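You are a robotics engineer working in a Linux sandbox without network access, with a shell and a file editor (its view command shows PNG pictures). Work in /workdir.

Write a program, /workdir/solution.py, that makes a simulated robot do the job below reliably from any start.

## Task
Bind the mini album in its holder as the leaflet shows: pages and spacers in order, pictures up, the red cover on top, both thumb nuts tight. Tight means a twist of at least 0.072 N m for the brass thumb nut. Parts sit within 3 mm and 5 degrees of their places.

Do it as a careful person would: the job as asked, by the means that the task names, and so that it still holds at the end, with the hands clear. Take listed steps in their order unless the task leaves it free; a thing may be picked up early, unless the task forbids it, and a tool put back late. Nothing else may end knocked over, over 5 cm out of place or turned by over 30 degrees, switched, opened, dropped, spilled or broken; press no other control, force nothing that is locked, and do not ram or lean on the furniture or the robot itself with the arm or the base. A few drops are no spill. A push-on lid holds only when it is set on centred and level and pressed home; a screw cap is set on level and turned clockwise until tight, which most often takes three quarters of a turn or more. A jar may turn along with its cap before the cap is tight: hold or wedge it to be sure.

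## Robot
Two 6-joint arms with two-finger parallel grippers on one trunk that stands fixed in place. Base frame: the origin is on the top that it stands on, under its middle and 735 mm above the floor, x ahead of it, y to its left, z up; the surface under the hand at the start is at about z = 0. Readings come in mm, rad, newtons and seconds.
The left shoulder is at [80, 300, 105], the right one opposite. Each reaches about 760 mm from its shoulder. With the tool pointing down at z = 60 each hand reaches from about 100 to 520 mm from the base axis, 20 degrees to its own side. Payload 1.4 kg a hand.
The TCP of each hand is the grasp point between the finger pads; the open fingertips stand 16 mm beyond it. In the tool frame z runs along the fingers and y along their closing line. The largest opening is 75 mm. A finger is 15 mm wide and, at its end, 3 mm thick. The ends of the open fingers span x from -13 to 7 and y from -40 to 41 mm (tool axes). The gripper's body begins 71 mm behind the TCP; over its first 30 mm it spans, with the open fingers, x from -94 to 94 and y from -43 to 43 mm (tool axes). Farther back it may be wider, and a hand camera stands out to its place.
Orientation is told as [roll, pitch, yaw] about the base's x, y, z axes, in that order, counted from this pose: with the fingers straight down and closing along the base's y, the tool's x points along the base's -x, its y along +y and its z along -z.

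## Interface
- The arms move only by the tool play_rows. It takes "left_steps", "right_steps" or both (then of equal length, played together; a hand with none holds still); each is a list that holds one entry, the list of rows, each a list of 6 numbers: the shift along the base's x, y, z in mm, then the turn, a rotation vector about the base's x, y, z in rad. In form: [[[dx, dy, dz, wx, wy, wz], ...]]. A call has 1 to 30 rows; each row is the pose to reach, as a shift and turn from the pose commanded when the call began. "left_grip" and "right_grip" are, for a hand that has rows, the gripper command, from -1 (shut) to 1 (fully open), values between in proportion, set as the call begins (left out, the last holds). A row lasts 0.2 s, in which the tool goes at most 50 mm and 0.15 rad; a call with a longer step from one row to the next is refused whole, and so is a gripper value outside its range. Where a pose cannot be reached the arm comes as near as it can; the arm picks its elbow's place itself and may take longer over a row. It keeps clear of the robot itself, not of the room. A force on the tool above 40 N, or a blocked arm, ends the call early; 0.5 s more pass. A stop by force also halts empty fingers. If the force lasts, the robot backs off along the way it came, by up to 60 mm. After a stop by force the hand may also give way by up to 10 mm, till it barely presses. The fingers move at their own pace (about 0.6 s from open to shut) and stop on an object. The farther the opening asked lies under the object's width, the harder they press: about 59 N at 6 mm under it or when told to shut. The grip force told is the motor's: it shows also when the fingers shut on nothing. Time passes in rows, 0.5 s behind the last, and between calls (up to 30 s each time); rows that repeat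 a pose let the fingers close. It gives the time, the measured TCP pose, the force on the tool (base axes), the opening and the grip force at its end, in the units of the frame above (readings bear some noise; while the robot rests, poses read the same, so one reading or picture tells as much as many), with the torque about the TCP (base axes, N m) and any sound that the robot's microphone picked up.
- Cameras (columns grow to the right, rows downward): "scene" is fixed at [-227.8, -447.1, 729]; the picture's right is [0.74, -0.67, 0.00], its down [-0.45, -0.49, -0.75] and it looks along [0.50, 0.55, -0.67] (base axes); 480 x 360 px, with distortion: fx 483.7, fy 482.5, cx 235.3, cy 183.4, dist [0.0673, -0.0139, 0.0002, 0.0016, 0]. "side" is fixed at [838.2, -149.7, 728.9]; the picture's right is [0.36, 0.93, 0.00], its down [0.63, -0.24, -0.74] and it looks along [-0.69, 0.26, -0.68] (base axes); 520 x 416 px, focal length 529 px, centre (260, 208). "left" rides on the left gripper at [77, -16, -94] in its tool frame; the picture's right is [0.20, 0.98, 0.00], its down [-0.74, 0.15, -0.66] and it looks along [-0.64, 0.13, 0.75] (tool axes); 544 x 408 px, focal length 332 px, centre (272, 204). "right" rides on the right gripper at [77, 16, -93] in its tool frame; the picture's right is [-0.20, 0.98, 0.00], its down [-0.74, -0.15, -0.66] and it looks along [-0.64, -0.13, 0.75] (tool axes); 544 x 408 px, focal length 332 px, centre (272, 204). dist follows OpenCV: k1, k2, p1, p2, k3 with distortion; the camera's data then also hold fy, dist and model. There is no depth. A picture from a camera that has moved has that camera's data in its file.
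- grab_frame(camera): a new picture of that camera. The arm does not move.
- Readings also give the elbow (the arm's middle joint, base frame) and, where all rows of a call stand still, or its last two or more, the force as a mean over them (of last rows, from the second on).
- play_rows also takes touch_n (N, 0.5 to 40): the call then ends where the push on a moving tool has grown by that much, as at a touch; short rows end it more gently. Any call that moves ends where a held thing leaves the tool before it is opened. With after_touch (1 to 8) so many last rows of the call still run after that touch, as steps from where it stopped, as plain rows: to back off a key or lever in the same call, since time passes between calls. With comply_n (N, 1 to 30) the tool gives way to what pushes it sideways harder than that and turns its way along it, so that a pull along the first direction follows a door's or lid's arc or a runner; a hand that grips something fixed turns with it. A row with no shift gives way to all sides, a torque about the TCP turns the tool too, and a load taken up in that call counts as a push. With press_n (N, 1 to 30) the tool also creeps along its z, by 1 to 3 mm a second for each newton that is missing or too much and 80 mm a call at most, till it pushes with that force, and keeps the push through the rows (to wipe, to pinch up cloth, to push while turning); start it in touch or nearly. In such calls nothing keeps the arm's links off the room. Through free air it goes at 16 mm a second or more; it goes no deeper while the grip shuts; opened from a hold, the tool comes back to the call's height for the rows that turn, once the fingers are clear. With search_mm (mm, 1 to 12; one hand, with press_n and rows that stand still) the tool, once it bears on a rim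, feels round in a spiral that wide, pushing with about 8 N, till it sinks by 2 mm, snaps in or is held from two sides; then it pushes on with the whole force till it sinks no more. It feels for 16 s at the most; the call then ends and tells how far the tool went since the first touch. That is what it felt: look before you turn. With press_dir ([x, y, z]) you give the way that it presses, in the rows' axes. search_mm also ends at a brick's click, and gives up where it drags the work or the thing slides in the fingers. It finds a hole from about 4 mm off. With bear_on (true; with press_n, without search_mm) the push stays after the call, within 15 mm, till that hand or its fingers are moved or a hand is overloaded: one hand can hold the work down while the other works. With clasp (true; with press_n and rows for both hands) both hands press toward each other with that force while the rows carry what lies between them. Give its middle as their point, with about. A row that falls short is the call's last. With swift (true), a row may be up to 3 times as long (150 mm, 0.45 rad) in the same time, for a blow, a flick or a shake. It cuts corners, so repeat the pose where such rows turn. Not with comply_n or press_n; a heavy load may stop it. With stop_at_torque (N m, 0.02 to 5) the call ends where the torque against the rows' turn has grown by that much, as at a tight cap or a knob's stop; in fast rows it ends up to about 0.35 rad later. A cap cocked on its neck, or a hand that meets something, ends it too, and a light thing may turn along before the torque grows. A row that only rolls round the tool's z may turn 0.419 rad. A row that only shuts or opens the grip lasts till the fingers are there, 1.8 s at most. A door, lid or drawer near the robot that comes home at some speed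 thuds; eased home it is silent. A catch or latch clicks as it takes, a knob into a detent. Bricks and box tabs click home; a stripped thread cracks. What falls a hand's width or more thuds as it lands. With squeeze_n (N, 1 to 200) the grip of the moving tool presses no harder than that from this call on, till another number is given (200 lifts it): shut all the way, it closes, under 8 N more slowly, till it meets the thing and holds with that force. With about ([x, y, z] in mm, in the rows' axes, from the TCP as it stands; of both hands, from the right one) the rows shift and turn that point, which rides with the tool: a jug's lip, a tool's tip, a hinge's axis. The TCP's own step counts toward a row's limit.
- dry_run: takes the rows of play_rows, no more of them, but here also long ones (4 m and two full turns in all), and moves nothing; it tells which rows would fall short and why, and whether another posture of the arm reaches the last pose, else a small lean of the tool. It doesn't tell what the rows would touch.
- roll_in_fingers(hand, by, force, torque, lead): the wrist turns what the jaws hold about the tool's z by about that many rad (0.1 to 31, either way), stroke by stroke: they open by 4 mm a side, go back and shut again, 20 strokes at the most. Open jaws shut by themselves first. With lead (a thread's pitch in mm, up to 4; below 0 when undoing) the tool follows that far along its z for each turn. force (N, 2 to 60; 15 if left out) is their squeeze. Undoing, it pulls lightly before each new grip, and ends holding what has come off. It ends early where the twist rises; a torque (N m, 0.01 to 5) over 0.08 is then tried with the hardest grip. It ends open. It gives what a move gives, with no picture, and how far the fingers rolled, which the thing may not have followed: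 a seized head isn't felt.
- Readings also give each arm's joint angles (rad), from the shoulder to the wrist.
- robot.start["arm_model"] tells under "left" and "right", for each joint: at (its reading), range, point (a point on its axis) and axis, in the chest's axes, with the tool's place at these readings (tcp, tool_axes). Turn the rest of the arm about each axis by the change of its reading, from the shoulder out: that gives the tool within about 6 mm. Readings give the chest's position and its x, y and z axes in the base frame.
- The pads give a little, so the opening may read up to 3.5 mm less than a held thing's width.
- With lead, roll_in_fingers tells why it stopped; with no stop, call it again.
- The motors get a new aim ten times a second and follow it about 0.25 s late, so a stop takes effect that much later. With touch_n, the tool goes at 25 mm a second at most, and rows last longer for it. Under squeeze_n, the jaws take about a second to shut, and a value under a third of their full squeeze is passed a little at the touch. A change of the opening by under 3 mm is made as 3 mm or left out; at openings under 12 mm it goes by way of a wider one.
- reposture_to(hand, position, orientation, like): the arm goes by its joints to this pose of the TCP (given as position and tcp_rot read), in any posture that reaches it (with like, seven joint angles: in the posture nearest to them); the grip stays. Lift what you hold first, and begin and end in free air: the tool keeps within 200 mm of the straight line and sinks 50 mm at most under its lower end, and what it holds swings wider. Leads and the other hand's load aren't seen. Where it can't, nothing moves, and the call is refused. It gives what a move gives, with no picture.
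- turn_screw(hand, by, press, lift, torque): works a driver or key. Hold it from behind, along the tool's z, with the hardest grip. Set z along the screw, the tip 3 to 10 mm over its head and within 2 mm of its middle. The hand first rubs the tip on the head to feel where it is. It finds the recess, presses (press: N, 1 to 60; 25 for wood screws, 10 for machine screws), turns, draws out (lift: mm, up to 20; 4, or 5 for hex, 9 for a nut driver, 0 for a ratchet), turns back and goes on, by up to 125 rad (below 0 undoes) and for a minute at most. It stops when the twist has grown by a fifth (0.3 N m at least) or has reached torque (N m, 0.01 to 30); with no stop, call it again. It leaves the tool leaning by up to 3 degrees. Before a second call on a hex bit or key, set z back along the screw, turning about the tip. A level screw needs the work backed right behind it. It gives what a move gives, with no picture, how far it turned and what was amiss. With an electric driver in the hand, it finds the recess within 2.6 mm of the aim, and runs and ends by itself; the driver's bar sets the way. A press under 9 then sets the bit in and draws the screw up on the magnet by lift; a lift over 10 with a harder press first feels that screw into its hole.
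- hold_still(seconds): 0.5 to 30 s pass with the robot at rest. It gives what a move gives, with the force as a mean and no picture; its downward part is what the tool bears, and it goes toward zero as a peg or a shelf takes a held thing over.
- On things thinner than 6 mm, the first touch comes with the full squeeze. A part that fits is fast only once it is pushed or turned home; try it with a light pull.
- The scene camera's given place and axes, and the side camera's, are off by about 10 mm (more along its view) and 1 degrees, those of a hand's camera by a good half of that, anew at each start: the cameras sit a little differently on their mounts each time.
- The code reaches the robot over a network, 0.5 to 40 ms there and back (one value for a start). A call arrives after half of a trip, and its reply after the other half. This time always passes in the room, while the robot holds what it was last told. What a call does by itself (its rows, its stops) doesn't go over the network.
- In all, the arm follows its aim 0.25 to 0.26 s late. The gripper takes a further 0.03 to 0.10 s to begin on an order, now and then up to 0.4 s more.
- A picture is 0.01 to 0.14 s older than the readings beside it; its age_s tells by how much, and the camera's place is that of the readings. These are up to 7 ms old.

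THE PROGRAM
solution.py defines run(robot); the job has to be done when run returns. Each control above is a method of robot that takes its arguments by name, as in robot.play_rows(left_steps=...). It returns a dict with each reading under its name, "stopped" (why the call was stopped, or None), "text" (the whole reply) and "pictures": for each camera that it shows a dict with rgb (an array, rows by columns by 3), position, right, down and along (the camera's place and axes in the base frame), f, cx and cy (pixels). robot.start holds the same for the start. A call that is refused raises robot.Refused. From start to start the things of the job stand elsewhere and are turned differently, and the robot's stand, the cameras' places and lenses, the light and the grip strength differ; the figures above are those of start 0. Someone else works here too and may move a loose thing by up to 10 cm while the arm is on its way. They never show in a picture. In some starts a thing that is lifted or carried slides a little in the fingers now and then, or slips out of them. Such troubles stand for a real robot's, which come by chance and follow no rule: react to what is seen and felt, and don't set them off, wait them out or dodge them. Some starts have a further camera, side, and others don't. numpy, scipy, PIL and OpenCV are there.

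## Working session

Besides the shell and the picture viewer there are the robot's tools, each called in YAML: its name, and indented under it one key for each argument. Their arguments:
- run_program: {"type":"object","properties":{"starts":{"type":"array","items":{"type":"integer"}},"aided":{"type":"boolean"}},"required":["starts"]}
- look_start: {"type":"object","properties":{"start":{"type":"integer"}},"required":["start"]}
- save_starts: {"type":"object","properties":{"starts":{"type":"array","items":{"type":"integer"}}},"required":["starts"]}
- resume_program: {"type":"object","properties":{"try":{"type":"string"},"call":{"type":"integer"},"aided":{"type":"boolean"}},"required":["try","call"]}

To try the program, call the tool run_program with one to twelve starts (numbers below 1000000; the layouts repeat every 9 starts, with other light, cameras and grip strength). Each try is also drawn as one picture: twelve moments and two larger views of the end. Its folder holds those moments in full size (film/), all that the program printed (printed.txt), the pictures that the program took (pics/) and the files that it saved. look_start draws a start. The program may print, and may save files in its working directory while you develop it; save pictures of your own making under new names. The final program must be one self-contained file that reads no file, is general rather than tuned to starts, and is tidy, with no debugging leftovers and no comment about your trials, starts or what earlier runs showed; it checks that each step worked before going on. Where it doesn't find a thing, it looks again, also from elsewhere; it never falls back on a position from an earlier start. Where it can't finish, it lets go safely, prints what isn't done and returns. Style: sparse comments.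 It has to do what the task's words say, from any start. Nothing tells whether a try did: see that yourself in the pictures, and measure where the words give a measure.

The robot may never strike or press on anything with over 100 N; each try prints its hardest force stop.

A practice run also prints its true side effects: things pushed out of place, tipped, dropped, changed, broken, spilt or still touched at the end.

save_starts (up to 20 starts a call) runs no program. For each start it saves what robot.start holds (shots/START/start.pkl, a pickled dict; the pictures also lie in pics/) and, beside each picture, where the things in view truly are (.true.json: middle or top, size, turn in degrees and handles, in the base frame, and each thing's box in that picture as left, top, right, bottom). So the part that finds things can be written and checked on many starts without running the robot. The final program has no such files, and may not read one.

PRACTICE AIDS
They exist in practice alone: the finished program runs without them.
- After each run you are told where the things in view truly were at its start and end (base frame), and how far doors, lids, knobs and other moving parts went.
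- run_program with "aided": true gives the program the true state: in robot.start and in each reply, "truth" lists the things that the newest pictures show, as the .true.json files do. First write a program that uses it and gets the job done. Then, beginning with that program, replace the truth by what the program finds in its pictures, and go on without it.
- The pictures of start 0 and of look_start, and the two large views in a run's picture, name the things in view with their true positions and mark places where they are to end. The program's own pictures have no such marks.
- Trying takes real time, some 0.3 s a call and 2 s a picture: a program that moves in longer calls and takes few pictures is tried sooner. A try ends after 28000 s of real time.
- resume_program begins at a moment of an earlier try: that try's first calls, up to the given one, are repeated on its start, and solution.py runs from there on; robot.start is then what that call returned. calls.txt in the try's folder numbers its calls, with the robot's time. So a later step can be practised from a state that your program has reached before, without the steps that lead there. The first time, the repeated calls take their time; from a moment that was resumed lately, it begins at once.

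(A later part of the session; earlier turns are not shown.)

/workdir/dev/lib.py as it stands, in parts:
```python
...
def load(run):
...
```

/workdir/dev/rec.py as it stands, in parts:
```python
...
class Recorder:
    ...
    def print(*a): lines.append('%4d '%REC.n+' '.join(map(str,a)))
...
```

run_program:
  starts: [200,203]

```text
start 200: the program ran to its end; ended at 1095 s after 762 calls; force stops 0; side effects: none; picture: runs/032_start200/film.png
truly, at the start (base frame, mm): blue album page middle [164.0, -120.0, 12.0], turned -92.0 degrees; chipboard spacer middle [328.0, 215.0, 11.0], turned 11.0 degrees; yellow album page middle [218.0, 376.0, 12.0], turned -95.0 degrees; chipboard spacer middle [297.0, -86.0, 11.0], turned -25.0 degrees; pink album page middle [167.0, -32.0, 12.0], turned -92.0 degrees; chipboard spacer middle [373.0, 224.0, 11.0], turned 11.0 degrees; green album page middle [203.0, 201.0, 12.0], turned -95.0 degrees; chipboard spacer middle [339.0, -105.0, 11.0], turned -25.0 degrees; white title page middle [210.0, 288.0, 11.0], turned -95.0 degrees; album front cover middle [161.0, -208.0, 11.0], turned -92.0 degrees; brass thumb nut middle [352.0, 104.0, 6.0], turned -81.0 degrees; brass thumb nut middle [300.0, 14.0, 6.0], turned -84.0 degrees; spacer rest middle [350.0, 219.0, 5.0], turned 11.0 degrees; album leaflet middle [520.0, 190.0, 133.0], turned -93.0 degrees; letter t type block middle [549.0, -223.0, 12.0], turned 3.0 degrees; wood furniture strip middle [492.0, -155.0, 6.0], turned 90.0 degrees
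truly, at the end (base frame, mm): blue album page middle [242.0, 84.0, 20.0], turned -90.0 degrees; chipboard spacer middle [242.0, 105.0, 33.0], turned 90.0 degrees; yellow album page middle [242.0, 85.0, 26.0], turned -90.0 degrees; chipboard spacer middle [242.0, 106.0, 21.0], turned -90.0 degrees; pink album page middle [242.0, 85.0, 32.0], turned -90.0 degrees; chipboard spacer middle [243.0, 106.0, 27.0], turned 90.0 degrees; green album page middle [242.0, 85.0, 38.0], turned -90.0 degrees; chipboard spacer middle [241.0, 105.0, 39.0], turned -90.0 degrees; white title page middle [241.0, 85.0, 42.0], turned -91.0 degrees; album front cover middle [241.0, 84.0, 45.0], turned -91.0 degrees; brass thumb nut middle [282.0, 106.0, 52.0], turned 121.0 degrees; brass thumb nut middle [202.0, 106.0, 52.0], turned -53.0 degrees; page rest middle [210.0, 288.0, 5.0], turned -95.0 degrees; spacer rest middle [350.0, 219.0, 5.0], turned 11.0 degrees; spacer rest middle [318.0, -95.0, 5.0], turned -25.0 degrees; page rest middle [164.0, -120.0, 5.0], turned -92.0 degrees
A thumb nut is down and was twisted with about 0.16 N m.
The thumb nut has shifted in the fingers.
A thumb nut is down and was twisted with about 0.17 N m.
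The album is bound and both thumb nuts are tight.

start 203: the program ran to its end; ended at 1129 s after 746 calls; force stops 0; side effects: none; picture: runs/032_start203/film.png
truly, at the start (base frame, mm): blue album page middle [170.0, -140.0, 12.0], turned -83.0 degrees; chipboard spacer middle [324.0, 231.0, 11.0], turned -1.0 degrees; yellow album page middle [235.0, 403.0, 12.0], turned -95.0 degrees; chipboard spacer middle [322.0, -117.0, 11.0], turned 25.0 degrees; pink album page middle [159.0, -53.0, 12.0], turned -83.0 degrees; chipboard spacer middle [370.0, 230.0, 11.0], turned -1.0 degrees; green album page middle [219.0, 228.0, 12.0], turned -95.0 degrees; chipboard spacer middle [364.0, -97.0, 11.0], turned 25.0 degrees; white title page middle [227.0, 315.0, 11.0], turned -95.0 degrees; album front cover middle [181.0, -228.0, 11.0], turned -83.0 degrees; brass thumb nut middle [382.0, 125.0, 6.0], turned -65.0 degrees; brass thumb nut middle [358.0, 60.0, 6.0], turned -64.0 degrees; spacer rest middle [347.0, 231.0, 5.0], turned -1.0 degrees; album leaflet middle [524.0, 231.0, 133.0], turned -95.0 degrees; letter t type block middle [549.0, -223.0, 12.0], turned 3.0 degrees; page rest middle [227.0, 315.0, 5.0], turned -95.0 degrees
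truly, at the end (base frame, mm): blue album page middle [242.0, 84.0, 20.0], turned -91.0 degrees; chipboard spacer middle [242.0, 106.0, 27.0], turned 89.0 degrees; yellow album page middle [241.0, 85.0, 26.0], turned -91.0 degrees; chipboard spacer middle [243.0, 106.0, 33.0], turned -91.0 degrees; pink album page middle [242.0, 85.0, 32.0], turned -91.0 degrees; chipboard spacer middle [241.0, 105.0, 21.0], turned 89.0 degrees; green album page middle [241.0, 85.0, 38.0], turned -91.0 degrees; chipboard spacer middle [242.0, 106.0, 39.0], turned 89.0 degrees; white title page middle [241.0, 85.0, 42.0], turned -91.0 degrees; album front cover middle [242.0, 85.0, 45.0], turned -91.0 degrees; brass thumb nut middle [282.0, 106.0, 52.0], turned -116.0 degrees; brass thumb nut middle [202.0, 106.0, 52.0], turned -52.0 degrees; page rest middle [227.0, 315.0, 5.0], turned -95.0 degrees; spacer rest middle [347.0, 231.0, 5.0], turned -1.0 degrees; album leaflet middle [524.0, 231.0, 133.0], turned -95.0 degrees; spacer rest middle [343.0, -107.0, 5.0], turned 25.0 degrees
The title page has shifted in the fingers.
A thumb nut is down and was twisted with about 0.18 N m.
A thumb nut is down and was twisted with about 0.15 N m.
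The album is bound and both thumb nuts are tight.
```

View /workdir/runs/032_start203/film.png

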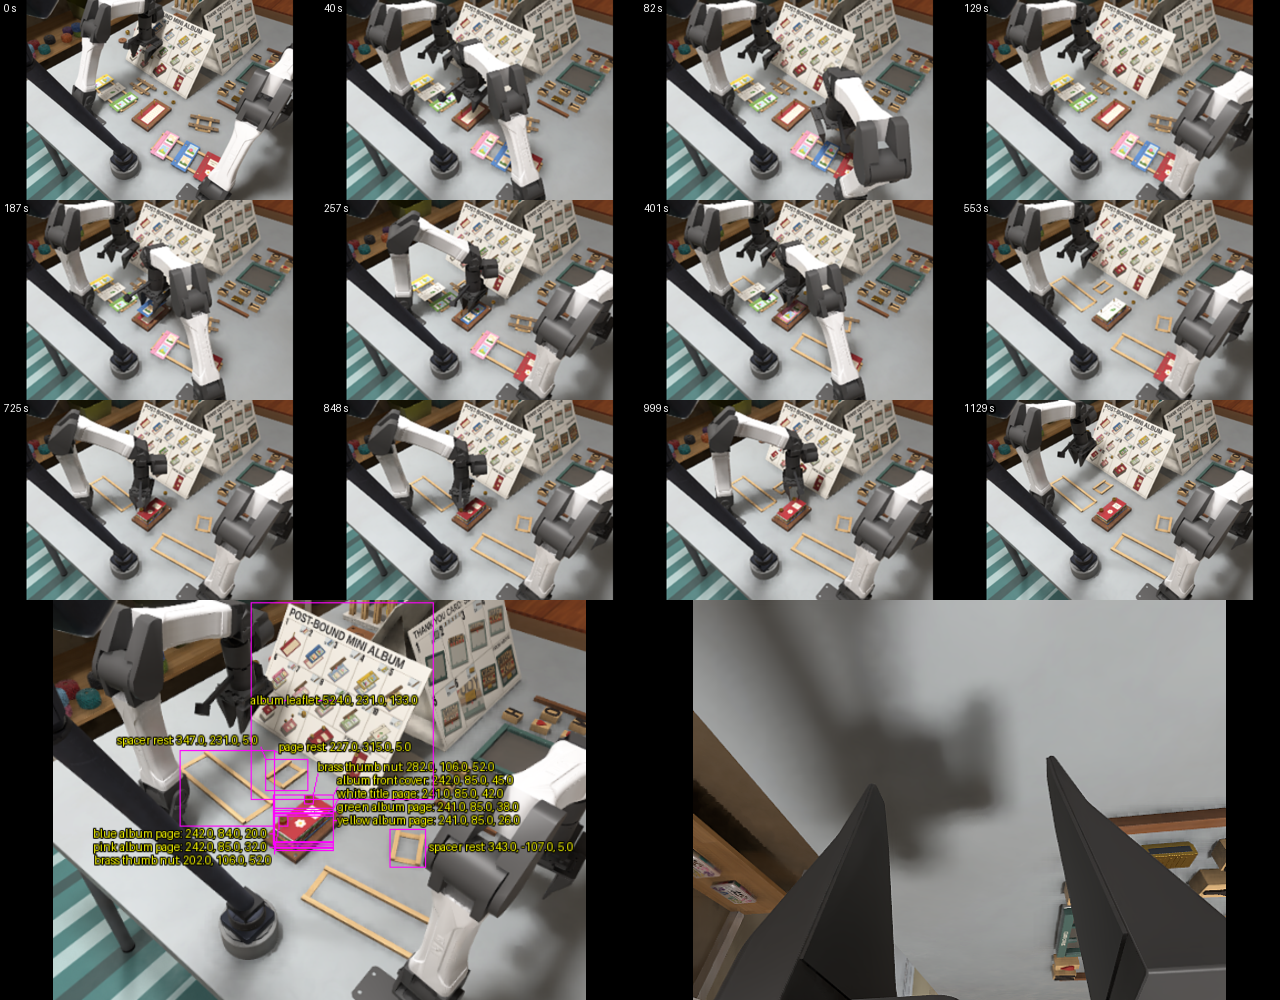

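```bash
cd /workdir && ls runs/032_start203 runs/032_start203/film
```

```text
runs/032_start203:
calls.txt
film
film.png
pics
printed.txt
solution.py

runs/032_start203/film:
00_0s.png
01_40s.png
02_82s.png
03_129s.png
04_187s.png
05_257s.png
06_401s.png
07_553s.png
08_725s.png
09_848s.png
10_999s.png
11_1129s.png
```

run_program:
  starts: [201,202,204,205]

```text
start 201: the program ran to its end; ended at 1101 s after 771 calls; force stops 0; side effects: none; picture: runs/033_start201/film.png
truly, at the start (base frame, mm): blue album page middle [194.0, -112.0, 12.0], turned -116.0 degrees; chipboard spacer middle [387.0, 240.0, 11.0], turned 6.0 degrees; yellow album page middle [246.0, 392.0, 12.0], turned -106.0 degrees; chipboard spacer middle [374.0, -68.0, 11.0], turned 28.0 degrees; pink album page middle [232.0, -33.0, 12.0], turned -116.0 degrees; chipboard spacer middle [433.0, 245.0, 11.0], turned 6.0 degrees; green album page middle [199.0, 223.0, 12.0], turned -106.0 degrees; chipboard spacer middle [415.0, -46.0, 11.0], turned 28.0 degrees; white title page middle [223.0, 307.0, 11.0], turned -106.0 degrees; album front cover middle [155.0, -191.0, 11.0], turned -116.0 degrees; brass thumb nut middle [435.0, 148.0, 6.0], turned -93.0 degrees; brass thumb nut middle [399.0, 72.0, 6.0], turned -88.0 degrees; spacer rest middle [410.0, 243.0, 5.0], turned 6.0 degrees; album leaflet middle [572.0, 192.0, 133.0], turned -88.0 degrees; page rest middle [223.0, 307.0, 5.0], turned -106.0 degrees; wood furniture strip middle [542.0, -155.0, 6.0], turned 90.0 degrees
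truly, at the end (base frame, mm): blue album page middle [292.0, 85.0, 20.0], turned -91.0 degrees; chipboard spacer middle [291.0, 105.0, 39.0], turned 89.0 degrees; yellow album page middle [292.0, 85.0, 26.0], turned -91.0 degrees; chipboard spacer middle [292.0, 106.0, 27.0], turned 89.0 degrees; pink album page middle [292.0, 84.0, 32.0], turned -91.0 degrees; chipboard spacer middle [292.0, 106.0, 33.0], turned 90.0 degrees; green album page middle [292.0, 84.0, 38.0], turned -91.0 degrees; chipboard spacer middle [293.0, 106.0, 21.0], turned 89.0 degrees; white title page middle [291.0, 84.0, 42.0], turned -91.0 degrees; album front cover middle [291.0, 84.0, 45.0], turned -91.0 degrees; brass thumb nut middle [252.0, 106.0, 52.0], turned -69.0 degrees; brass thumb nut middle [332.0, 106.0, 52.0], turned 100.0 degrees; page rest middle [223.0, 307.0, 5.0], turned -106.0 degrees; spacer rest middle [410.0, 243.0, 5.0], turned 6.0 degrees; album back cover middle [292.0, 85.0, 35.0], turned -90.0 degrees; page rest middle [194.0, -112.0, 5.0], turned -116.0 degrees
A thumb nut is down and was twisted with about 0.18 N m.
A thumb nut is down and was twisted with about 0.13 N m.
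The album is bound and both thumb nuts are tight.

start 202: the program ran to its end; ended at 1404 s after 1038 calls; force stops 0; side effects: none; picture: runs/033_start202/film.png
truly, at the start (base frame, mm): blue album page middle [160.0, -124.0, 12.0], turned -88.0 degrees; chipboard spacer middle [320.0, 254.0, 11.0], turned -23.0 degrees; yellow album page middle [220.0, 377.0, 12.0], turned -103.0 degrees; chipboard spacer middle [384.0, -68.0, 11.0], turned 14.0 degrees; pink album page middle [157.0, -36.0, 12.0], turned -88.0 degrees; chipboard spacer middle [362.0, 236.0, 11.0], turned -23.0 degrees; green album page middle [180.0, 206.0, 12.0], turned -103.0 degrees; chipboard spacer middle [428.0, -57.0, 11.0], turned 14.0 degrees; white title page middle [200.0, 292.0, 11.0], turned -103.0 degrees; album front cover middle [162.0, -212.0, 11.0], turned -88.0 degrees; brass thumb nut middle [253.0, -17.0, 6.0], turned -123.0 degrees; brass thumb nut middle [332.0, -3.0, 6.0], turned -110.0 degrees; album leaflet middle [515.0, 341.0, 133.0], turned -90.0 degrees; spacer rest middle [341.0, 245.0, 5.0], turned -23.0 degrees; letter t type block middle [549.0, -223.0, 12.0], turned 3.0 degrees; wood furniture strip middle [492.0, -155.0, 6.0], turned 90.0 degrees
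truly, at the end (base frame, mm): blue album page middle [242.0, 85.0, 20.0], turned -91.0 degrees; chipboard spacer middle [242.0, 105.0, 21.0], turned -91.0 degrees; yellow album page middle [242.0, 85.0, 26.0], turned -90.0 degrees; chipboard spacer middle [242.0, 106.0, 27.0], turned -91.0 degrees; pink album page middle [242.0, 86.0, 32.0], turned -91.0 degrees; chipboard spacer middle [241.0, 107.0, 39.0], turned -90.0 degrees; green album page middle [242.0, 84.0, 38.0], turned -90.0 degrees; chipboard spacer middle [242.0, 106.0, 33.0], turned 89.0 degrees; white title page middle [241.0, 85.0, 42.0], turned -90.0 degrees; album front cover middle [241.0, 86.0, 45.0], turned -90.0 degrees; brass thumb nut middle [202.0, 106.0, 52.0], turned -105.0 degrees; brass thumb nut middle [282.0, 106.0, 52.0], turned -144.0 degrees; spacer rest middle [344.0, 244.0, 5.0], turned -25.0 degrees; page rest middle [200.0, 292.0, 5.0], turned -103.0 degrees; album leaflet middle [515.0, 341.0, 133.0], turned -90.0 degrees; page rest middle [160.0, -124.0, 5.0], turned -88.0 degrees
Setback: the left arm stopped short.
The title page has shifted in the fingers.
The title page has shifted in the fingers.
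Setback: the right arm stopped short.
Setback: the red cover does not go onto the posts.
A thumb nut is down and was twisted with about 0.16 N m.
Setback: the left arm stopped short.
A thumb nut is down and was twisted with about 0.18 N m.
The album is bound and both thumb nuts are tight.

start 204: the program ran to its end; ended at 1198 s after 853 calls; force stops 0; side effects: none; picture: runs/033_start204/film.png
truly, at the start (base frame, mm): blue album page middle [218.0, -129.0, 12.0], turned -78.0 degrees; chipboard spacer middle [314.0, 248.0, 11.0], turned 17.0 degrees; yellow album page middle [182.0, 397.0, 12.0], turned -89.0 degrees; chipboard spacer middle [337.0, -90.0, 11.0], turned -12.0 degrees; pink album page middle [200.0, -43.0, 12.0], turned -78.0 degrees; chipboard spacer middle [358.0, 261.0, 11.0], turned 17.0 degrees; green album page middle [185.0, 221.0, 12.0], turned -89.0 degrees; chipboard spacer middle [382.0, -100.0, 11.0], turned -12.0 degrees; white title page middle [183.0, 309.0, 11.0], turned -89.0 degrees; album front cover middle [237.0, -215.0, 11.0], turned -78.0 degrees; brass thumb nut middle [386.0, 101.0, 6.0], turned -78.0 degrees; brass thumb nut middle [361.0, 40.0, 6.0], turned -78.0 degrees; spacer rest middle [336.0, 255.0, 5.0], turned 17.0 degrees; album leaflet middle [525.0, 217.0, 133.0], turned -94.0 degrees; letter t type block middle [549.0, -223.0, 12.0], turned 3.0 degrees; wood furniture strip middle [492.0, -155.0, 6.0], turned 90.0 degrees
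truly, at the end (base frame, mm): blue album page middle [242.0, 85.0, 20.0], turned -90.0 degrees; chipboard spacer middle [242.0, 106.0, 27.0], turned 89.0 degrees; yellow album page middle [242.0, 85.0, 26.0], turned -91.0 degrees; chipboard spacer middle [242.0, 106.0, 33.0], turned -91.0 degrees; pink album page middle [242.0, 85.0, 32.0], turned -91.0 degrees; chipboard spacer middle [243.0, 106.0, 21.0], turned 90.0 degrees; green album page middle [242.0, 85.0, 38.0], turned -90.0 degrees; chipboard spacer middle [242.0, 106.0, 39.0], turned -91.0 degrees; white title page middle [241.0, 85.0, 42.0], turned -91.0 degrees; album front cover middle [241.0, 85.0, 45.0], turned -91.0 degrees; brass thumb nut middle [202.0, 106.0, 52.0], turned -60.0 degrees; brass thumb nut middle [282.0, 106.0, 52.0], turned 90.0 degrees; spacer rest middle [336.0, 255.0, 5.0], turned 17.0 degrees; page rest middle [183.0, 309.0, 5.0], turned -89.0 degrees; page rest middle [218.0, -129.0, 5.0], turned -78.0 degrees; spacer rest middle [359.0, -95.0, 5.0], turned -12.0 degrees
A thumb nut is down and was twisted with about 0.19 N m.
A thumb nut is down and was twisted with about 0.17 N m.
The album is bound and both thumb nuts are tight.

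start 205: the program ran to its end; ended at 1398 s after 1036 calls; force stops 0; side effects: none; picture: runs/033_start205/film.png
truly, at the start (base frame, mm): blue album page middle [181.0, -117.0, 12.0], turned -80.0 degrees; chipboard spacer middle [377.0, 278.0, 11.0], turned 17.0 degrees; yellow album page middle [269.0, 387.0, 12.0], turned -91.0 degrees; chipboard spacer middle [415.0, -65.0, 11.0], turned 2.0 degrees; pink album page middle [165.0, -31.0, 12.0], turned -80.0 degrees; chipboard spacer middle [421.0, 291.0, 11.0], turned 17.0 degrees; green album page middle [267.0, 211.0, 12.0], turned -91.0 degrees; chipboard spacer middle [461.0, -64.0, 11.0], turned 2.0 degrees; white title page middle [268.0, 299.0, 11.0], turned -91.0 degrees; album front cover middle [197.0, -204.0, 11.0], turned -80.0 degrees; brass thumb nut middle [410.0, 105.0, 6.0], turned -75.0 degrees; brass thumb nut middle [321.0, -7.0, 6.0], turned -122.0 degrees; spacer rest middle [399.0, 284.0, 5.0], turned 17.0 degrees; album leaflet middle [568.0, 317.0, 133.0], turned -91.0 degrees; page rest middle [268.0, 299.0, 5.0], turned -91.0 degrees; wood furniture strip middle [542.0, -155.0, 6.0], turned 90.0 degrees
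truly, at the end (base frame, mm): blue album page middle [291.0, 85.0, 20.0], turned -91.0 degrees; chipboard spacer middle [292.0, 106.0, 27.0], turned 90.0 degrees; yellow album page middle [292.0, 85.0, 26.0], turned -91.0 degrees; chipboard spacer middle [291.0, 106.0, 39.0], turned -91.0 degrees; pink album page middle [291.0, 85.0, 32.0], turned -90.0 degrees; chipboard spacer middle [292.0, 106.0, 21.0], turned 90.0 degrees; green album page middle [292.0, 85.0, 38.0], turned -91.0 degrees; chipboard spacer middle [291.0, 106.0, 33.0], turned -91.0 degrees; white title page middle [291.0, 85.0, 42.0], turned -90.0 degrees; album front cover middle [292.0, 85.0, 45.0], turned -90.0 degrees; brass thumb nut middle [332.0, 106.0, 52.0], turned -101.0 degrees; brass thumb nut middle [252.0, 106.0, 52.0], turned -108.0 degrees; page rest middle [268.0, 299.0, 5.0], turned -91.0 degrees; spacer rest middle [399.0, 284.0, 5.0], turned 17.0 degrees; album leaflet middle [568.0, 317.0, 133.0], turned -91.0 degrees; album back cover middle [292.0, 85.0, 35.0], turned -90.0 degrees
Setback: the left arm stopped short.
The title page has shifted in the fingers.
The title page has shifted in the fingers.
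A thumb nut is down and was twisted with about 0.17 N m.
A thumb nut is down and was twisted with about 0.16 N m.
The album is bound and both thumb nuts are tight.
```

```bash
cd /workdir && cmp solution.py tmp/solution_032.py && head -c 1500 runs/033_start202/calls.txt; echo; grep -n -i "stop\|repost\|reach\|leav\|left the" runs/033_start202/calls.txt | cut -c1-300 | head -20; echo; grep -n -i "stop\|repost\|reach\|leav\|left the" runs/033_start205/calls.txt | cut -c1-300 | head; ls runs/033_start202/pics | wc -l
```

```text
1 2.2 s play_rows
2 2.2 s grab_frame
3 4.2 s play_rows
4 4.2 s grab_frame
5 6.6 s play_rows
6 6.6 s grab_frame
7 8.8 s play_rows
8 8.8 s grab_frame
9 11.1 s play_rows
10 11.2 s grab_frame
11 14.6 s play_rows
12 14.7 s grab_frame
13 16.7 s play_rows
14 16.8 s grab_frame
15 18.8 s play_rows
16 18.8 s grab_frame
17 22.8 s play_rows
18 25.1 s play_rows
19 25.2 s grab_frame
20 27.1 s play_rows
21 27.2 s grab_frame
22 29.6 s play_rows
23 29.6 s grab_frame
24 31.8 s play_rows
25 31.8 s grab_frame
26 35.3 s play_rows
27 35.3 s grab_frame
28 39.1 s play_rows
29 39.2 s grab_frame
30 41.2 s play_rows
31 41.3 s grab_frame
32 43.3 s play_rows
33 43.3 s grab_frame
34 43.4 s dry_run
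35 43.4 s dry_run
36 45.8 s play_rows
37 45.8 s grab_frame
38 51.4 s dry_run
39 51.4 s dry_run
40 56.4 s play_rows
41 56.4 s grab_frame
42 62.1 s dry_run
43 62.1 s dry_run
44 65.5 s play_rows
45 65.5 s grab_frame
46 70.5 s dry_run
47 70.5 s dry_run
48 73.1 s play_rows
49 73.1 s grab_frame
50 77.0 s dry_run
51 77.1 s dry_run
52 82.0 s play_rows
53 82.1 s grab_frame
54 85.3 s dry_run
55 85.4 s dry_run
56 88.5 s play_rows
57 88.6 s grab_frame
58 91.7 s dry_run
59 91.8 s dry_run
60 94.1 s play_rows
61 94.2 s grab_frame
62 97.0 s dry_run
63 97.1 s dry_run
64 103.8 s play_rows
65 104.6 s play_rows
66 104.6 s grab_frame
67 107.5 s dry_run
68 107.5 s dry_run
69 109.7 s play_rows
70 109.7 s grab_frame
71 112.5 s dry_run
72 112.6 s dry_run
73 115.3 s play_rows
74 115.4 s grab_frame
75 118.3 s dry_run
76 118.3 s dry_run
77
188:188 252.2 s reposture_to
500:500 574.9 s reposture_to
1015:1015 1366.0 s reposture_to

208:208 275.9 s reposture_to
526
```

```bash
cd /workdir && sed -n '170,200p;480,520p;1000,1038p' runs/033_start202/calls.txt | tr '\n' ';'; echo; sed -n '190,220p' runs/033_start205/calls.txt | tr '\n' ';'; echo; ls runs/033_start202/pics | sed -n '1,12p'; cat runs/033_start202/pics/$(ls runs/033_start202/pics | sed -n '21p') | head -c 600; cat dev/rec.py | head -80
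```

```text
170 229.2 s play_rows;171 231.1 s play_rows;172 231.2 s grab_frame;173 231.8 s dry_run;174 231.8 s dry_run;175 236.5 s play_rows;176 236.6 s grab_frame;177 238.4 s play_rows;178 238.5 s grab_frame;179 240.2 s play_rows;180 240.2 s grab_frame;181 242.4 s play_rows;182 243.8 s play_rows;183 245.6 s play_rows;184 245.6 s grab_frame;185 249.1 s play_rows;186 250.3 s play_rows;187 251.4 s play_rows;188 252.2 s reposture_to;189 252.2 s dry_run;190 252.3 s dry_run;191 254.2 s play_rows;192 254.3 s grab_frame;193 256.5 s dry_run;194 256.5 s dry_run;195 261.3 s play_rows;196 261.3 s grab_frame;197 263.9 s dry_run;198 264.0 s dry_run;199 264.0 s dry_run;200 268.4 s play_rows;480 552.0 s grab_frame;481 553.3 s play_rows;482 554.2 s play_rows;483 555.4 s play_rows;484 556.5 s play_rows;485 556.5 s grab_frame;486 558.0 s play_rows;487 559.0 s play_rows;488 559.0 s grab_frame;489 560.2 s play_rows;490 561.6 s play_rows;491 561.6 s grab_frame;492 566.2 s play_rows;493 566.2 s dry_run;494 566.2 s dry_run;495 569.4 s play_rows;496 569.5 s grab_frame;497 570.9 s play_rows;498 571.9 s play_rows;499 574.1 s play_rows;500 574.9 s reposture_to;501 574.9 s dry_run;502 575.0 s dry_run;503 576.9 s play_rows;504 577.0 s grab_frame;505 579.1 s dry_run;506 579.1 s dry_run;507 582.3 s play_rows;508 582.3 s grab_frame;509 585.1 s dry_run;510 585.1 s dry_run;511 585.2 s dry_run;512 585.2 s dry_run;513 588.8 s play_rows;514 588.8 s grab_frame;515 590.5 s play_rows;516 590.6 s grab_frame;517 591.9 s play_rows;518 593.4 s play_rows;519 593.5 s grab_frame;520 595.8 s play_rows;1000 1332.6 s play_rows;1001 1338.4 s play_rows;1002 1338.5 s grab_frame;1003 1340.9 s play_rows;1004 1346.7 s play_rows;1005 1347.9 s play_rows;1006 1353.7 s play_rows;1007 1353.7 s grab_frame;1008 1356.1 s play_rows;1009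 1358.0 s play_rows;1010 1359.4 s play_rows;1011 1360.7 s play_rows;1012 1362.5 s play_rows;1013 1363.7 s play_rows;1014 1365.2 s play_rows;1015 1366.0 s reposture_to;1016 1369.5 s play_rows;1017 1369.6 s grab_frame;1018 1371.6 s play_rows;1019 1371.7 s grab_frame;1020 1372.9 s play_rows;1021 1375.3 s play_rows;1022 1377.1 s play_rows;1023 1378.5 s play_rows;1024 1379.6 s play_rows;1025 1385.2 s play_rows;1026 1385.3 s grab_frame;1027 1386.3 s play_rows;1028 1389.1 s play_rows;1029 1390.4 s play_rows;1030 1391.8 s play_rows;1031 1393.1 s play_rows;1032 1394.5 s play_rows;1033 1395.9 s play_rows;1034 1396.8 s play_rows;1035 1399.0 s play_rows;1036 1399.0 s grab_frame;1037 1400.7 s play_rows;1038 1404.2 s play_rows;
190 255.2 s play_rows;191 257.1 s play_rows;192 257.1 s grab_frame;193 257.7 s dry_run;194 257.7 s dry_run;195 261.6 s play_rows;196 261.6 s grab_frame;197 263.5 s play_rows;198 263.5 s grab_frame;199 265.2 s play_rows;200 266.5 s play_rows;201 267.4 s play_rows;202 267.4 s grab_frame;203 269.8 s play_rows;204 271.2 s play_rows;205 273.2 s play_rows;206 274.1 s play_rows;207 275.2 s play_rows;208 275.9 s reposture_to;209 276.0 s dry_run;210 276.0 s dry_run;211 278.3 s play_rows;212 278.4 s grab_frame;213 280.5 s dry_run;214 280.5 s dry_run;215 285.3 s play_rows;216 285.3 s grab_frame;217 287.9 s dry_run;218 287.9 s dry_run;219 292.0 s play_rows;220 292.0 s grab_frame;
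000_left.json
000_left.png
000_right.json
000_right.png
000_scene.json
000_scene.png
000_side.json
000_side.png
002_left.json
002_left.png
004_left.json
004_left.png
{"position": [121.4, 67.0, 180.7], "right": [-0.2126, 0.9768, -0.0245], "down": [0.673, 0.1645, 0.7212], "along": [0.7085, 0.1368, -0.6924], "f": 331.9, "cx": 272.0, "cy": 204.0, "age_s": 0.044}

import pickle, traceback, time, io
def _pack(v):
    if isinstance(v,Shot): return dict(T=v.T.copy(),free=np.packbits(v.free))
    if isinstance(v,Fit): return dict(v.__dict__)
    if isinstance(v,(Sheet,Nut)): return v.name
    return v
class _P(pickle.Pickler):
    def persistent_id(s,o):
        if isinstance(o,Recorder): return ('robot','')
        if isinstance(o,(Sheet,Nut)): return ('thing',o.name)
        if isinstance(o,type) and globals().get(o.__name__) is o and o.__name__!='Rotation': return ('cls',o.__name__)
class _U(pickle.Unpickler):
    def persistent_load(s,p): return REC if p[0]=='robot' else globals()[p[1]] if p[0]=='cls' else {t.name:t for t in ORDER+[NUT]}[p[1]]
class Recorder:
    def __init__(s,robot):
        s.robot=robot; s.start=robot.start; s.Refused=robot.Refused; s.log=[('start',{},robot.start)]; s.n=0; s.states={}
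    def __getattr__(s,name):
        def call(**kw):
            s.n+=1
            try: r=getattr(s.robot,name)(**kw)
            except s.Refused as e:
                s.log.append((name,kw,('refused',str(e)))); raise
            s.log.append((name,kw,r)); return r
        return call
    def checkpoint(s,job,**extra):
        f=io.BytesIO(); _P(f).dump((job,extra)); s.states[s.n]=f.getvalue(); print('   checkpoint')
    def note(s,tag,**kw): s.log.append(('note',tag,dict({k:_pack(v) for k,v in kw.items()},n=s.n)))
def _resume(job,trouble=False):
    if trouble: job.withdraw()
    job.bind()
_run=run
def run(robot):
    global REC,print
    REC=Recorder(robot); lines=[]; import builtins
    def print(*a): lines.append('%4d '%REC.n+' '.join(map(str,a)))
    t=time.process_time(); np.set_printoptions(precision=1,suppress=True,linewidth=170)
    try:
        if REPLAY:
            job,extra=_U(io.BytesIO(pickle.load(open('/workdir/runs/%s/states.pkl'%REPLAY[0],'rb'))[REPLAY[1]])).load(); REC.n=REPLAY[1]
            REC.log.append(('note','resume',dict(n=REC.n,aims={a.side:a.aim for a in job.arms})))
            (globals().get('resume') or _resume)(job,**extra)
        else: _run(REC)
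    except Exception: print(traceback.format_exc())
    finally:
        pickle.dump(REC.log,open('log.pkl','wb')); pickle.dump(REC.states,open('states.pkl','wb')); open('out.txt','w').write('\n'.join(lines)+'\n')
        builtins.print('\n'.join(l for l in lines if not l.startswith('     ',4) and not l.startswith('    ',4))[-QUIET:],'\ncpu',round(time.process_time()-t))
```

```bash
cd /workdir && cat > dev/sheet.py <<'EOF'
import sys,glob,cv2,numpy as np
# sheet.py run out cols n1 n2 ...
run,out,cols=sys.argv[1],sys.argv[2],int(sys.argv[3]); ims=[]
for n in sys.argv[4:]:
    r=run
    if ':' in n: r,n=n.split(':')
    for f in sorted(glob.glob('/workdir/runs/%s/pics/%03d_*.png'%(r,int(n)))):
        im=cv2.resize(cv2.imread(f),(408,306),interpolation=cv2.INTER_AREA); cv2.putText(im,r[-3:]+' '+f.split('/')[-1][:-4],(5,18),0,0.55,(0,255,255),2); ims.append(im)
while len(ims)%cols: ims.append(np.zeros_like(ims[0]))
cv2.imwrite(out,np.vstack([np.hstack(ims[i:i+cols]) for i in range(0,len(ims),cols)]))
EOF
python3 dev/sheet.py 033_start202 tmp/s202a.png 4 180 184 192 196 491 496 504 508 033_start205:202 033_start205:212 033_start205:216 033_start205:220; ls runs/033_start202/pics | grep png | tr '\n' ' ' | cut -c1-3000
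```

```text
000_left.png 000_right.png 000_scene.png 000_side.png 002_left.png 004_left.png 007_left.png 009_left.png 011_left.png 014_left.png 016_left.png 018_left.png 022_right.png 024_right.png 027_right.png 029_right.png 032_right.png 034_right.png 037_right.png 039_right.png 043_right.png 048_right.png 054_right.png 059_right.png 064_right.png 070_right.png 075_right.png 081_right.png 086_right.png 090_right.png 095_right.png 1002_left.png 1007_left.png 1013_left.png 1018_left.png 101_left.png 1025_left.png 1030_left.png 1036_left.png 1041_left.png 1046_left.png 1051_left.png 1057_left.png 1062_left.png 1067_left.png 106_left.png 1077_left.png 1079_left.png 1086_left.png 1097_left.png 110_left.png 115_left.png 119_left.png 125_left.png 127_left.png 131_left.png 136_left.png 138_left.png 142_left.png 144_left.png 147_left.png 152_left.png 154_left.png 157_left.png 161_left.png 165_left.png 168_left.png 170_left.png 174_left.png 176_left.png 180_left.png 182_left.png 185_left.png 188_left.png 192_left.png 195_left.png 199_left.png 203_left.png 206_left.png 208_left.png 212_left.png 221_left.png 225_left.png 231_left.png 233_left.png 235_left.png 239_left.png 241_left.png 247_left.png 249_left.png 251_left.png 254_left.png 257_left.png 259_left.png 264_left.png 269_right.png 271_right.png 275_right.png 279_right.png 283_right.png 287_right.png 290_right.png 295_right.png 301_right.png 304_right.png 307_right.png 314_right.png 317_right.png 319_right.png 323_right.png 329_left.png 331_left.png 334_left.png 338_left.png 340_left.png 343_left.png 345_left.png 349_left.png 354_left.png 356_left.png 360_left.png 364_left.png 366_left.png 370_left.png 373_left.png 377_left.png 379_left.png 383_left.png 385_left.png 388_left.png 392_left.png 398_left.png 400_left.png 404_left.png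 408_left.png 410_left.png 412_left.png 417_left.png 419_left.png 422_left.png 426_left.png 429_left.png 431_left.png 434_left.png 438_left.png 442_left.png 445_left.png 447_left.png 451_left.png 453_left.png 458_left.png 463_left.png 466_left.png 472_left.png 475_left.png 478_left.png 497_left.png 499_left.png 502_left.png 506_left.png 508_left.png 513_left.png 517_left.png 520_left.png 523_left.png 528_left.png 531_left.png 534_left.png 539_right.png 548_right.png 552_right.png 558_right.png 560_right.png 563_right.png 567_right.png 578_right.png 580_right.png 584_right.png 588_right.png 590_right.png 595_right.png 600_right.png 607_right.png 611_right.png 615_right.png 622_right.png 626_right.png 633_right.png 638_right.png 645_right.png 651_right.png 655_right.png 662_right.png 668_right.png 672_right.png 680_right.png 684_right.png 689_right.png 693_right.png 699_right.png 703_right.png 707_right.png 711_right.png 719_right.png 725_right.png 729_right.png 736_right.png 742_right.png 746_right.png 753_right.png 759_right.png 764_right.png 771_right.png 777_right.png 781_right.png 786_right.png 792_right.png 796_right.png 806_right.png 808_right.png 810_right.png 814_right.png 816_rig
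```

```bash
cd /workdir && cat > dev/sheet.py <<'EOF'
import sys,glob,cv2,numpy as np,os
# sheet.py run out cols call1 call2 ...   (grab_frame call numbers; run:call switches the run)
run,out,cols=sys.argv[1],sys.argv[2],int(sys.argv[3]); ims=[]
def table(r):
    calls=[int(l.split()[0]) for l in open('/workdir/runs/%s/calls.txt'%r) if 'grab_frame' in l]
    fs=sorted((f for f in glob.glob('/workdir/runs/%s/pics/*.png'%r) if not os.path.basename(f).startswith('000_')),key=lambda f:int(os.path.basename(f).split('_')[0]))
    assert len(calls)==len(fs),(len(calls),len(fs)); return dict(zip(calls,fs))
for n in sys.argv[4:]:
    if ':' in n: run,n=n.split(':')
    f=table(run)[int(n)]
    im=cv2.resize(cv2.imread(f),(408,306),interpolation=cv2.INTER_AREA); cv2.putText(im,run[-3:]+' call '+n+' '+f.split('/')[-1][:-4],(5,18),0,0.55,(0,255,255),2); ims.append(im)
while len(ims)%cols: ims.append(np.zeros_like(ims[0]))
cv2.imwrite(out,np.vstack([np.hstack(ims[i:i+cols]) for i in range(0,len(ims),cols)]))
EOF
python3 dev/sheet.py 033_start202 tmp/s202a.png 4 180 184 192 196 491 496 504 508 033_start205:202 212 216 220
```

```text
(no output)
```

View /workdir/tmp/s202a.png

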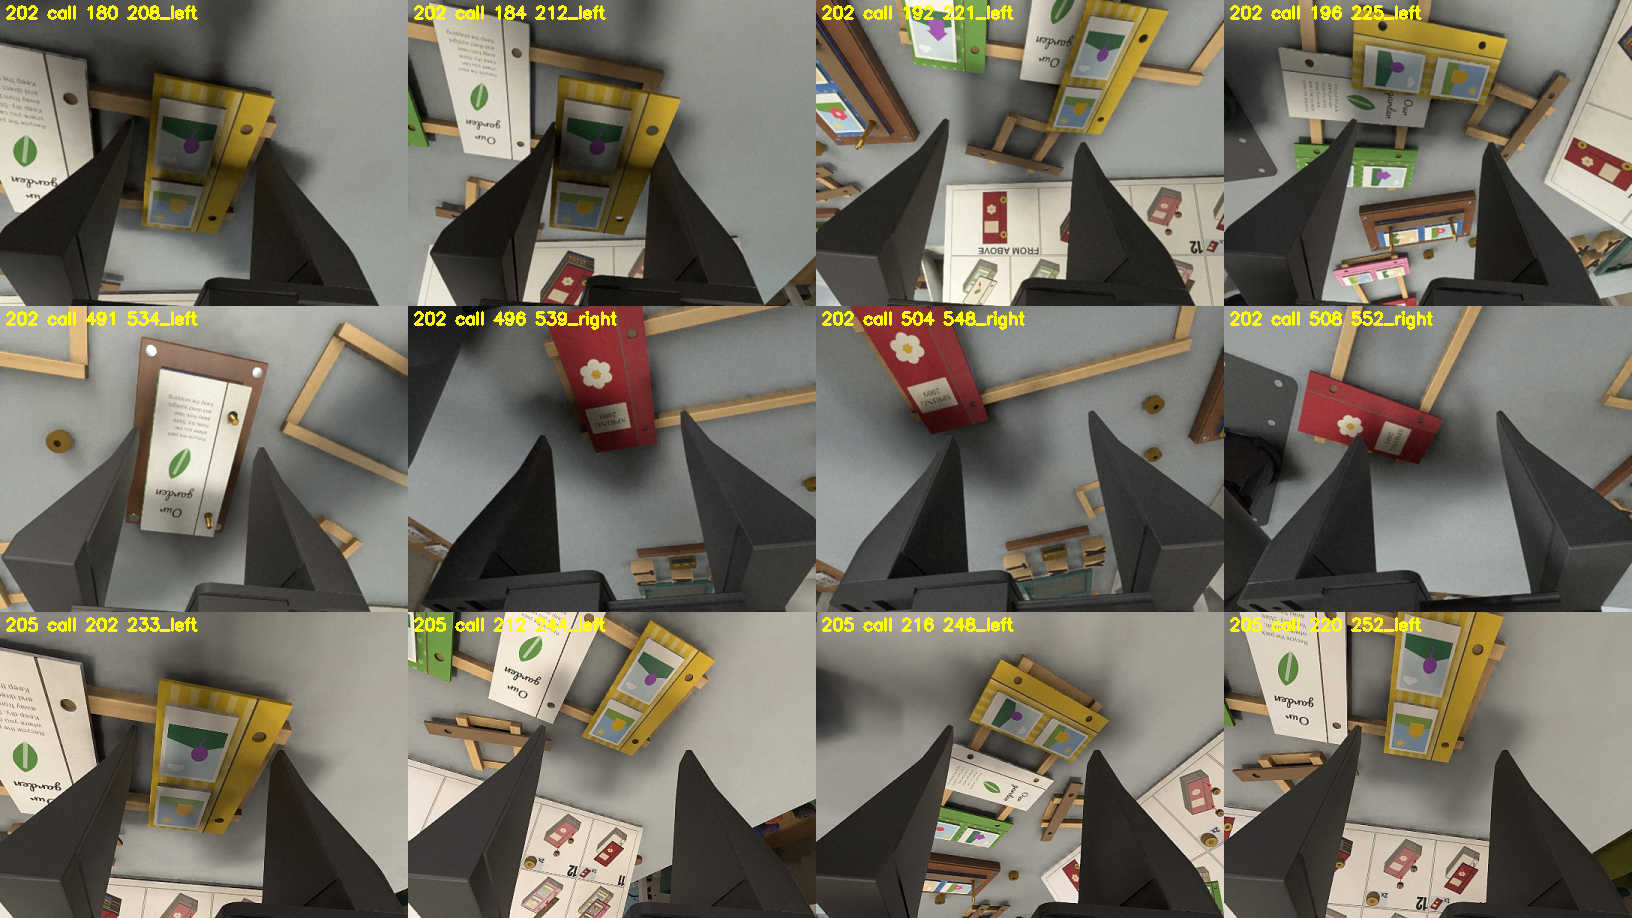

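```bash
cd /workdir && awk '$1>=508 && $1<=800 {printf "%s%s ", $1, ($4=="grab_frame"?"G":($4=="dry_run"?"d":""))} END{print ""}' runs/033_start202/calls.txt; python3 - <<'EOF'
import glob,json,os,numpy as np
r='033_start202'
calls=[(int(l.split()[0]),float(l.split()[1])) for l in open('/workdir/runs/%s/calls.txt'%r) if 'grab_frame' in l]
fs=sorted((f for f in glob.glob('/workdir/runs/%s/pics/*.json'%r) if not os.path.basename(f).startswith('000_')),key=lambda f:int(os.path.basename(f).split('_')[0]))
for (c,t),f in zip(calls,fs):
    if 490<c<800:
        j=json.load(open(f)); print(c,t,os.path.basename(f),j['position'],j['along'])
EOF
```

```text
508G 509d 510d 511d 512d 513 514G 515 516G 517 518 519G 520 521 522 523G 524d 525d 526 527 528 529 530d 531d 532 533G 534 535G 536 537 538 539G 540 541 542 543G 544 545G 546 547 548 549 550G 551 552 553 554G 555 556 557 558 559 560 561G 562 563 564 565G 566 567 568 569G 570 571 572 573 574 575 576G 577 578 579 580G 581 582 583 584 585 586 587G 588 589 590 591G 592 593 594 595 596 597 598G 599 600 601 602 603 604G 605 606 607 608G 609 610 611 612 613 614 615G 616 617 618 619 620 621G 622 623 624 625G 626 627 628 629 630 631 632G 633 634 635 636G 637 638 639 640 641G 642 643 644 645G 646 647 648 649 650 651G 652 653 654 655G 656 657 658 659G 660 661 662 663G 664 665 666 667 668 669 670G 671 672 673 674 675 676G 677 678 679 680G 681 682 683 684 685 686 687G 688 689 690 691 692 693G 694 695 696 697G 698 699 700 701 702 703 704G 705 706 707 708 709 710G 711 712 713 714G 715 716 717 718 719 720 721G 722 723 724 725 726 727G 728 729 730 731G 732 733 734 735 736G 737 738 739 740 741 742G 743 744 745 746G 747 748 749 750 751 752d 753d 754 755G 756 757G 758 759G 760 761 762 763G 764 765G 766 767 768G 769 770 771 772G 773 774 775 776G 777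 778 779 780G 781 782 783 784 785 786 787G 788 789 790 791 792 793G 794 795 796G 797 798 799G 800 
491 561.6 534_left.json [175.6, 67.4, 200.4] [0.3728, 0.1427, -0.9169]
496 569.5 539_right.json [62.6, -192.1, 172.5] [0.7061, -0.1756, -0.686]
504 577.0 548_right.json [91.0, -143.4, 205.1] [0.6812, -0.1034, -0.7248]
508 582.3 552_right.json [140.9, -99.6, 216.1] [0.3177, -0.515, -0.7962]
514 588.8 558_right.json [82.2, -189.5, 172.0] [0.691, -0.1724, -0.702]
516 590.6 560_right.json [85.6, -193.0, 127.5] [0.6886, -0.1747, -0.7037]
519 593.5 563_right.json [86.3, -192.0, 111.2] [0.6879, -0.1801, -0.7031]
523 598.9 567_right.json [88.2, -192.4, 173.8] [0.6904, -0.173, -0.7024]
533 609.8 578_right.json [55.7, -106.5, 174.5] [0.6951, -0.1779, -0.6966]
535 611.5 580_right.json [52.3, -108.5, 128.0] [0.6916, -0.1842, -0.6984]
539 615.5 584_right.json [52.2, -107.1, 111.4] [0.7085, -0.1776, -0.6829]
543 621.3 588_right.json [53.7, -108.1, 172.7] [0.7115, -0.1756, -0.6804]
545 624.6 590_right.json [121.0, 63.1, 174.5] [0.7087, -0.1815, -0.6818]
550 629.7 595_right.json [132.6, 102.0, 166.2] [0.7165, -0.1617, -0.6786]
554 633.0 600_right.json [131.8, 103.4, 159.9] [0.7121, -0.17, -0.6812]
561 639.7 607_right.json [132.3, 103.5, 159.3] [0.7117, -0.1726, -0.6809]
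565 643.4 611_right.json [132.0, 104.2, 157.5] [0.7147, -0.1735, -0.6776]
569 646.6 615_right.json [132.2, 104.7, 152.0] [0.7111, -0.1813, -0.6792]
576 653.5 622_right.json [132.7, 105.1, 153.9] [0.7106, -0.1785, -0.6805]
580 657.1 626_right.json [133.0, 105.3, 152.3] [0.7109, -0.1798, -0.6799]
587 663.5 633_right.json [132.6, 105.5, 153.9] [0.7115, -0.1772, -0.68]
591 667.1 638_right.json [133.6, 105.5, 153.0] [0.7096, -0.1796, -0.6812]
598 674.0 645_right.json [132.2, 104.3, 154.1] [0.711, -0.182, -0.6792]
604 679.3 651_right.json [132.7, 104.5, 154.2] [0.7133, -0.1822, -0.6768]
608 682.9 655_right.json [132.8, 105.2, 151.3] [0.7118, -0.1836, -0.6779]
615 689.8 662_right.json [132.8, 105.3, 152.2] [0.7164, -0.1811, -0.6738]
621 694.7 668_right.json [132.9, 105.2, 152.4] [0.7189, -0.1805, -0.6712]
625 698.3 672_right.json [132.6, 105.7, 151.1] [0.7182, -0.1816, -0.6718]
632 705.1 680_right.json [132.2, 105.1, 154.0] [0.7108, -0.1834, -0.6791]
636 708.7 684_right.json [132.3, 105.5, 152.8] [0.7105, -0.1845, -0.6791]
641 713.7 689_right.json [133.0, 106.0, 153.0] [0.7168, -0.1815, -0.6734]
645 717.3 693_right.json [132.8, 106.4, 151.8] [0.7147, -0.1831, -0.6751]
651 723.2 699_right.json [131.9, 105.1, 153.1] [0.7122, -0.1859, -0.6769]
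655 727.0 703_right.json [132.2, 105.3, 152.4] [0.7107, -0.1874, -0.6781]
659 731.0 707_right.json [132.4, 106.3, 153.8] [0.7117, -0.1821, -0.6784]
663 734.4 711_right.json [132.0, 106.5, 152.0] [0.711, -0.1845, -0.6785]
670 741.2 719_right.json [132.5, 105.4, 152.2] [0.7191, -0.1879, -0.6691]
676 746.1 725_right.json [132.7, 105.3, 152.4] [0.7199, -0.1889, -0.668]
680 749.7 729_right.json [132.9, 105.3, 151.3] [0.7187, -0.1899, -0.6689]
687 756.4 736_right.json [132.2, 107.2, 153.5] [0.7138, -0.1873, -0.6748]
693 761.3 742_right.json [132.2, 106.9, 154.0] [0.7136, -0.1829, -0.6763]
697 765.1 746_right.json [132.3, 107.2, 151.8] [0.7118, -0.1874, -0.6768]
704 771.7 753_right.json [132.9, 105.5, 152.4] [0.7155, -0.1923, -0.6716]
710 776.6 759_right.json [132.8, 105.6, 152.3] [0.7188, -0.1924, -0.668]
714 780.2 764_right.json [131.8, 106.2, 151.4] [0.7185, -0.1923, -0.6684]
721 787.1 771_right.json [132.1, 106.1, 152.4] [0.7195, -0.191, -0.6677]
727 792.2 777_right.json [132.1, 106.5, 152.5] [0.722, -0.1883, -0.6657]
731 795.8 781_right.json [131.8, 107.0, 151.1] [0.7204, -0.1908, -0.6668]
736 800.5 786_right.json [131.1, 106.8, 153.4] [0.7123, -0.1893, -0.6758]
742 805.4 792_right.json [130.9, 107.0, 153.8] [0.7124, -0.19, -0.6756]
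746 809.0 796_right.json [131.1, 107.2, 152.0] [0.7112, -0.1935, -0.6759]
755 823.1 806_right.json [52.3, -107.7, 172.2] [0.6967, -0.1809, -0.6943]
757 824.9 808_right.json [49.2, -110.0, 127.8] [0.6965, -0.1779, -0.6952]
759 826.8 810_right.json [50.2, -107.4, 111.9] [0.697, -0.1769, -0.6949]
763 832.5 814_right.json [51.9, -108.7, 174.0] [0.6924, -0.1773, -0.6994]
765 835.7 816_right.json [121.2, 64.6, 175.8] [0.6956, -0.1886, -0.6931]
768 839.2 819_right.json [132.4, 103.8, 166.1] [0.7039, -0.1706, -0.6894]
772 842.5 823_right.json [133.0, 105.3, 157.1] [0.6972, -0.1856, -0.6925]
776 846.1 827_right.json [133.0, 105.8, 157.1] [0.6981, -0.1809, -0.6928]
780 849.3 831_right.json [133.6, 106.6, 152.3] [0.6943, -0.1896, -0.6943]
787 855.9 838_right.json [133.0, 106.4, 152.8] [0.7016, -0.1881, -0.6873]
793 860.8 844_right.json [133.7, 105.9, 153.4] [0.6989, -0.1885, -0.69]
796 863.5 847_right.json [133.5, 106.8, 150.0] [0.6959, -0.1936, -0.6916]
799 866.3 851_right.json [134.7, 106.0, 173.4] [0.6949, -0.1968, -0.6915]
```

```bash
cd /workdir && python3 dev/sheet.py 033_start202 tmp/s202b.png 4 545 565 569 580 625 746 780 796 1007 1017 1019 1036
```

```text
(no output)
```

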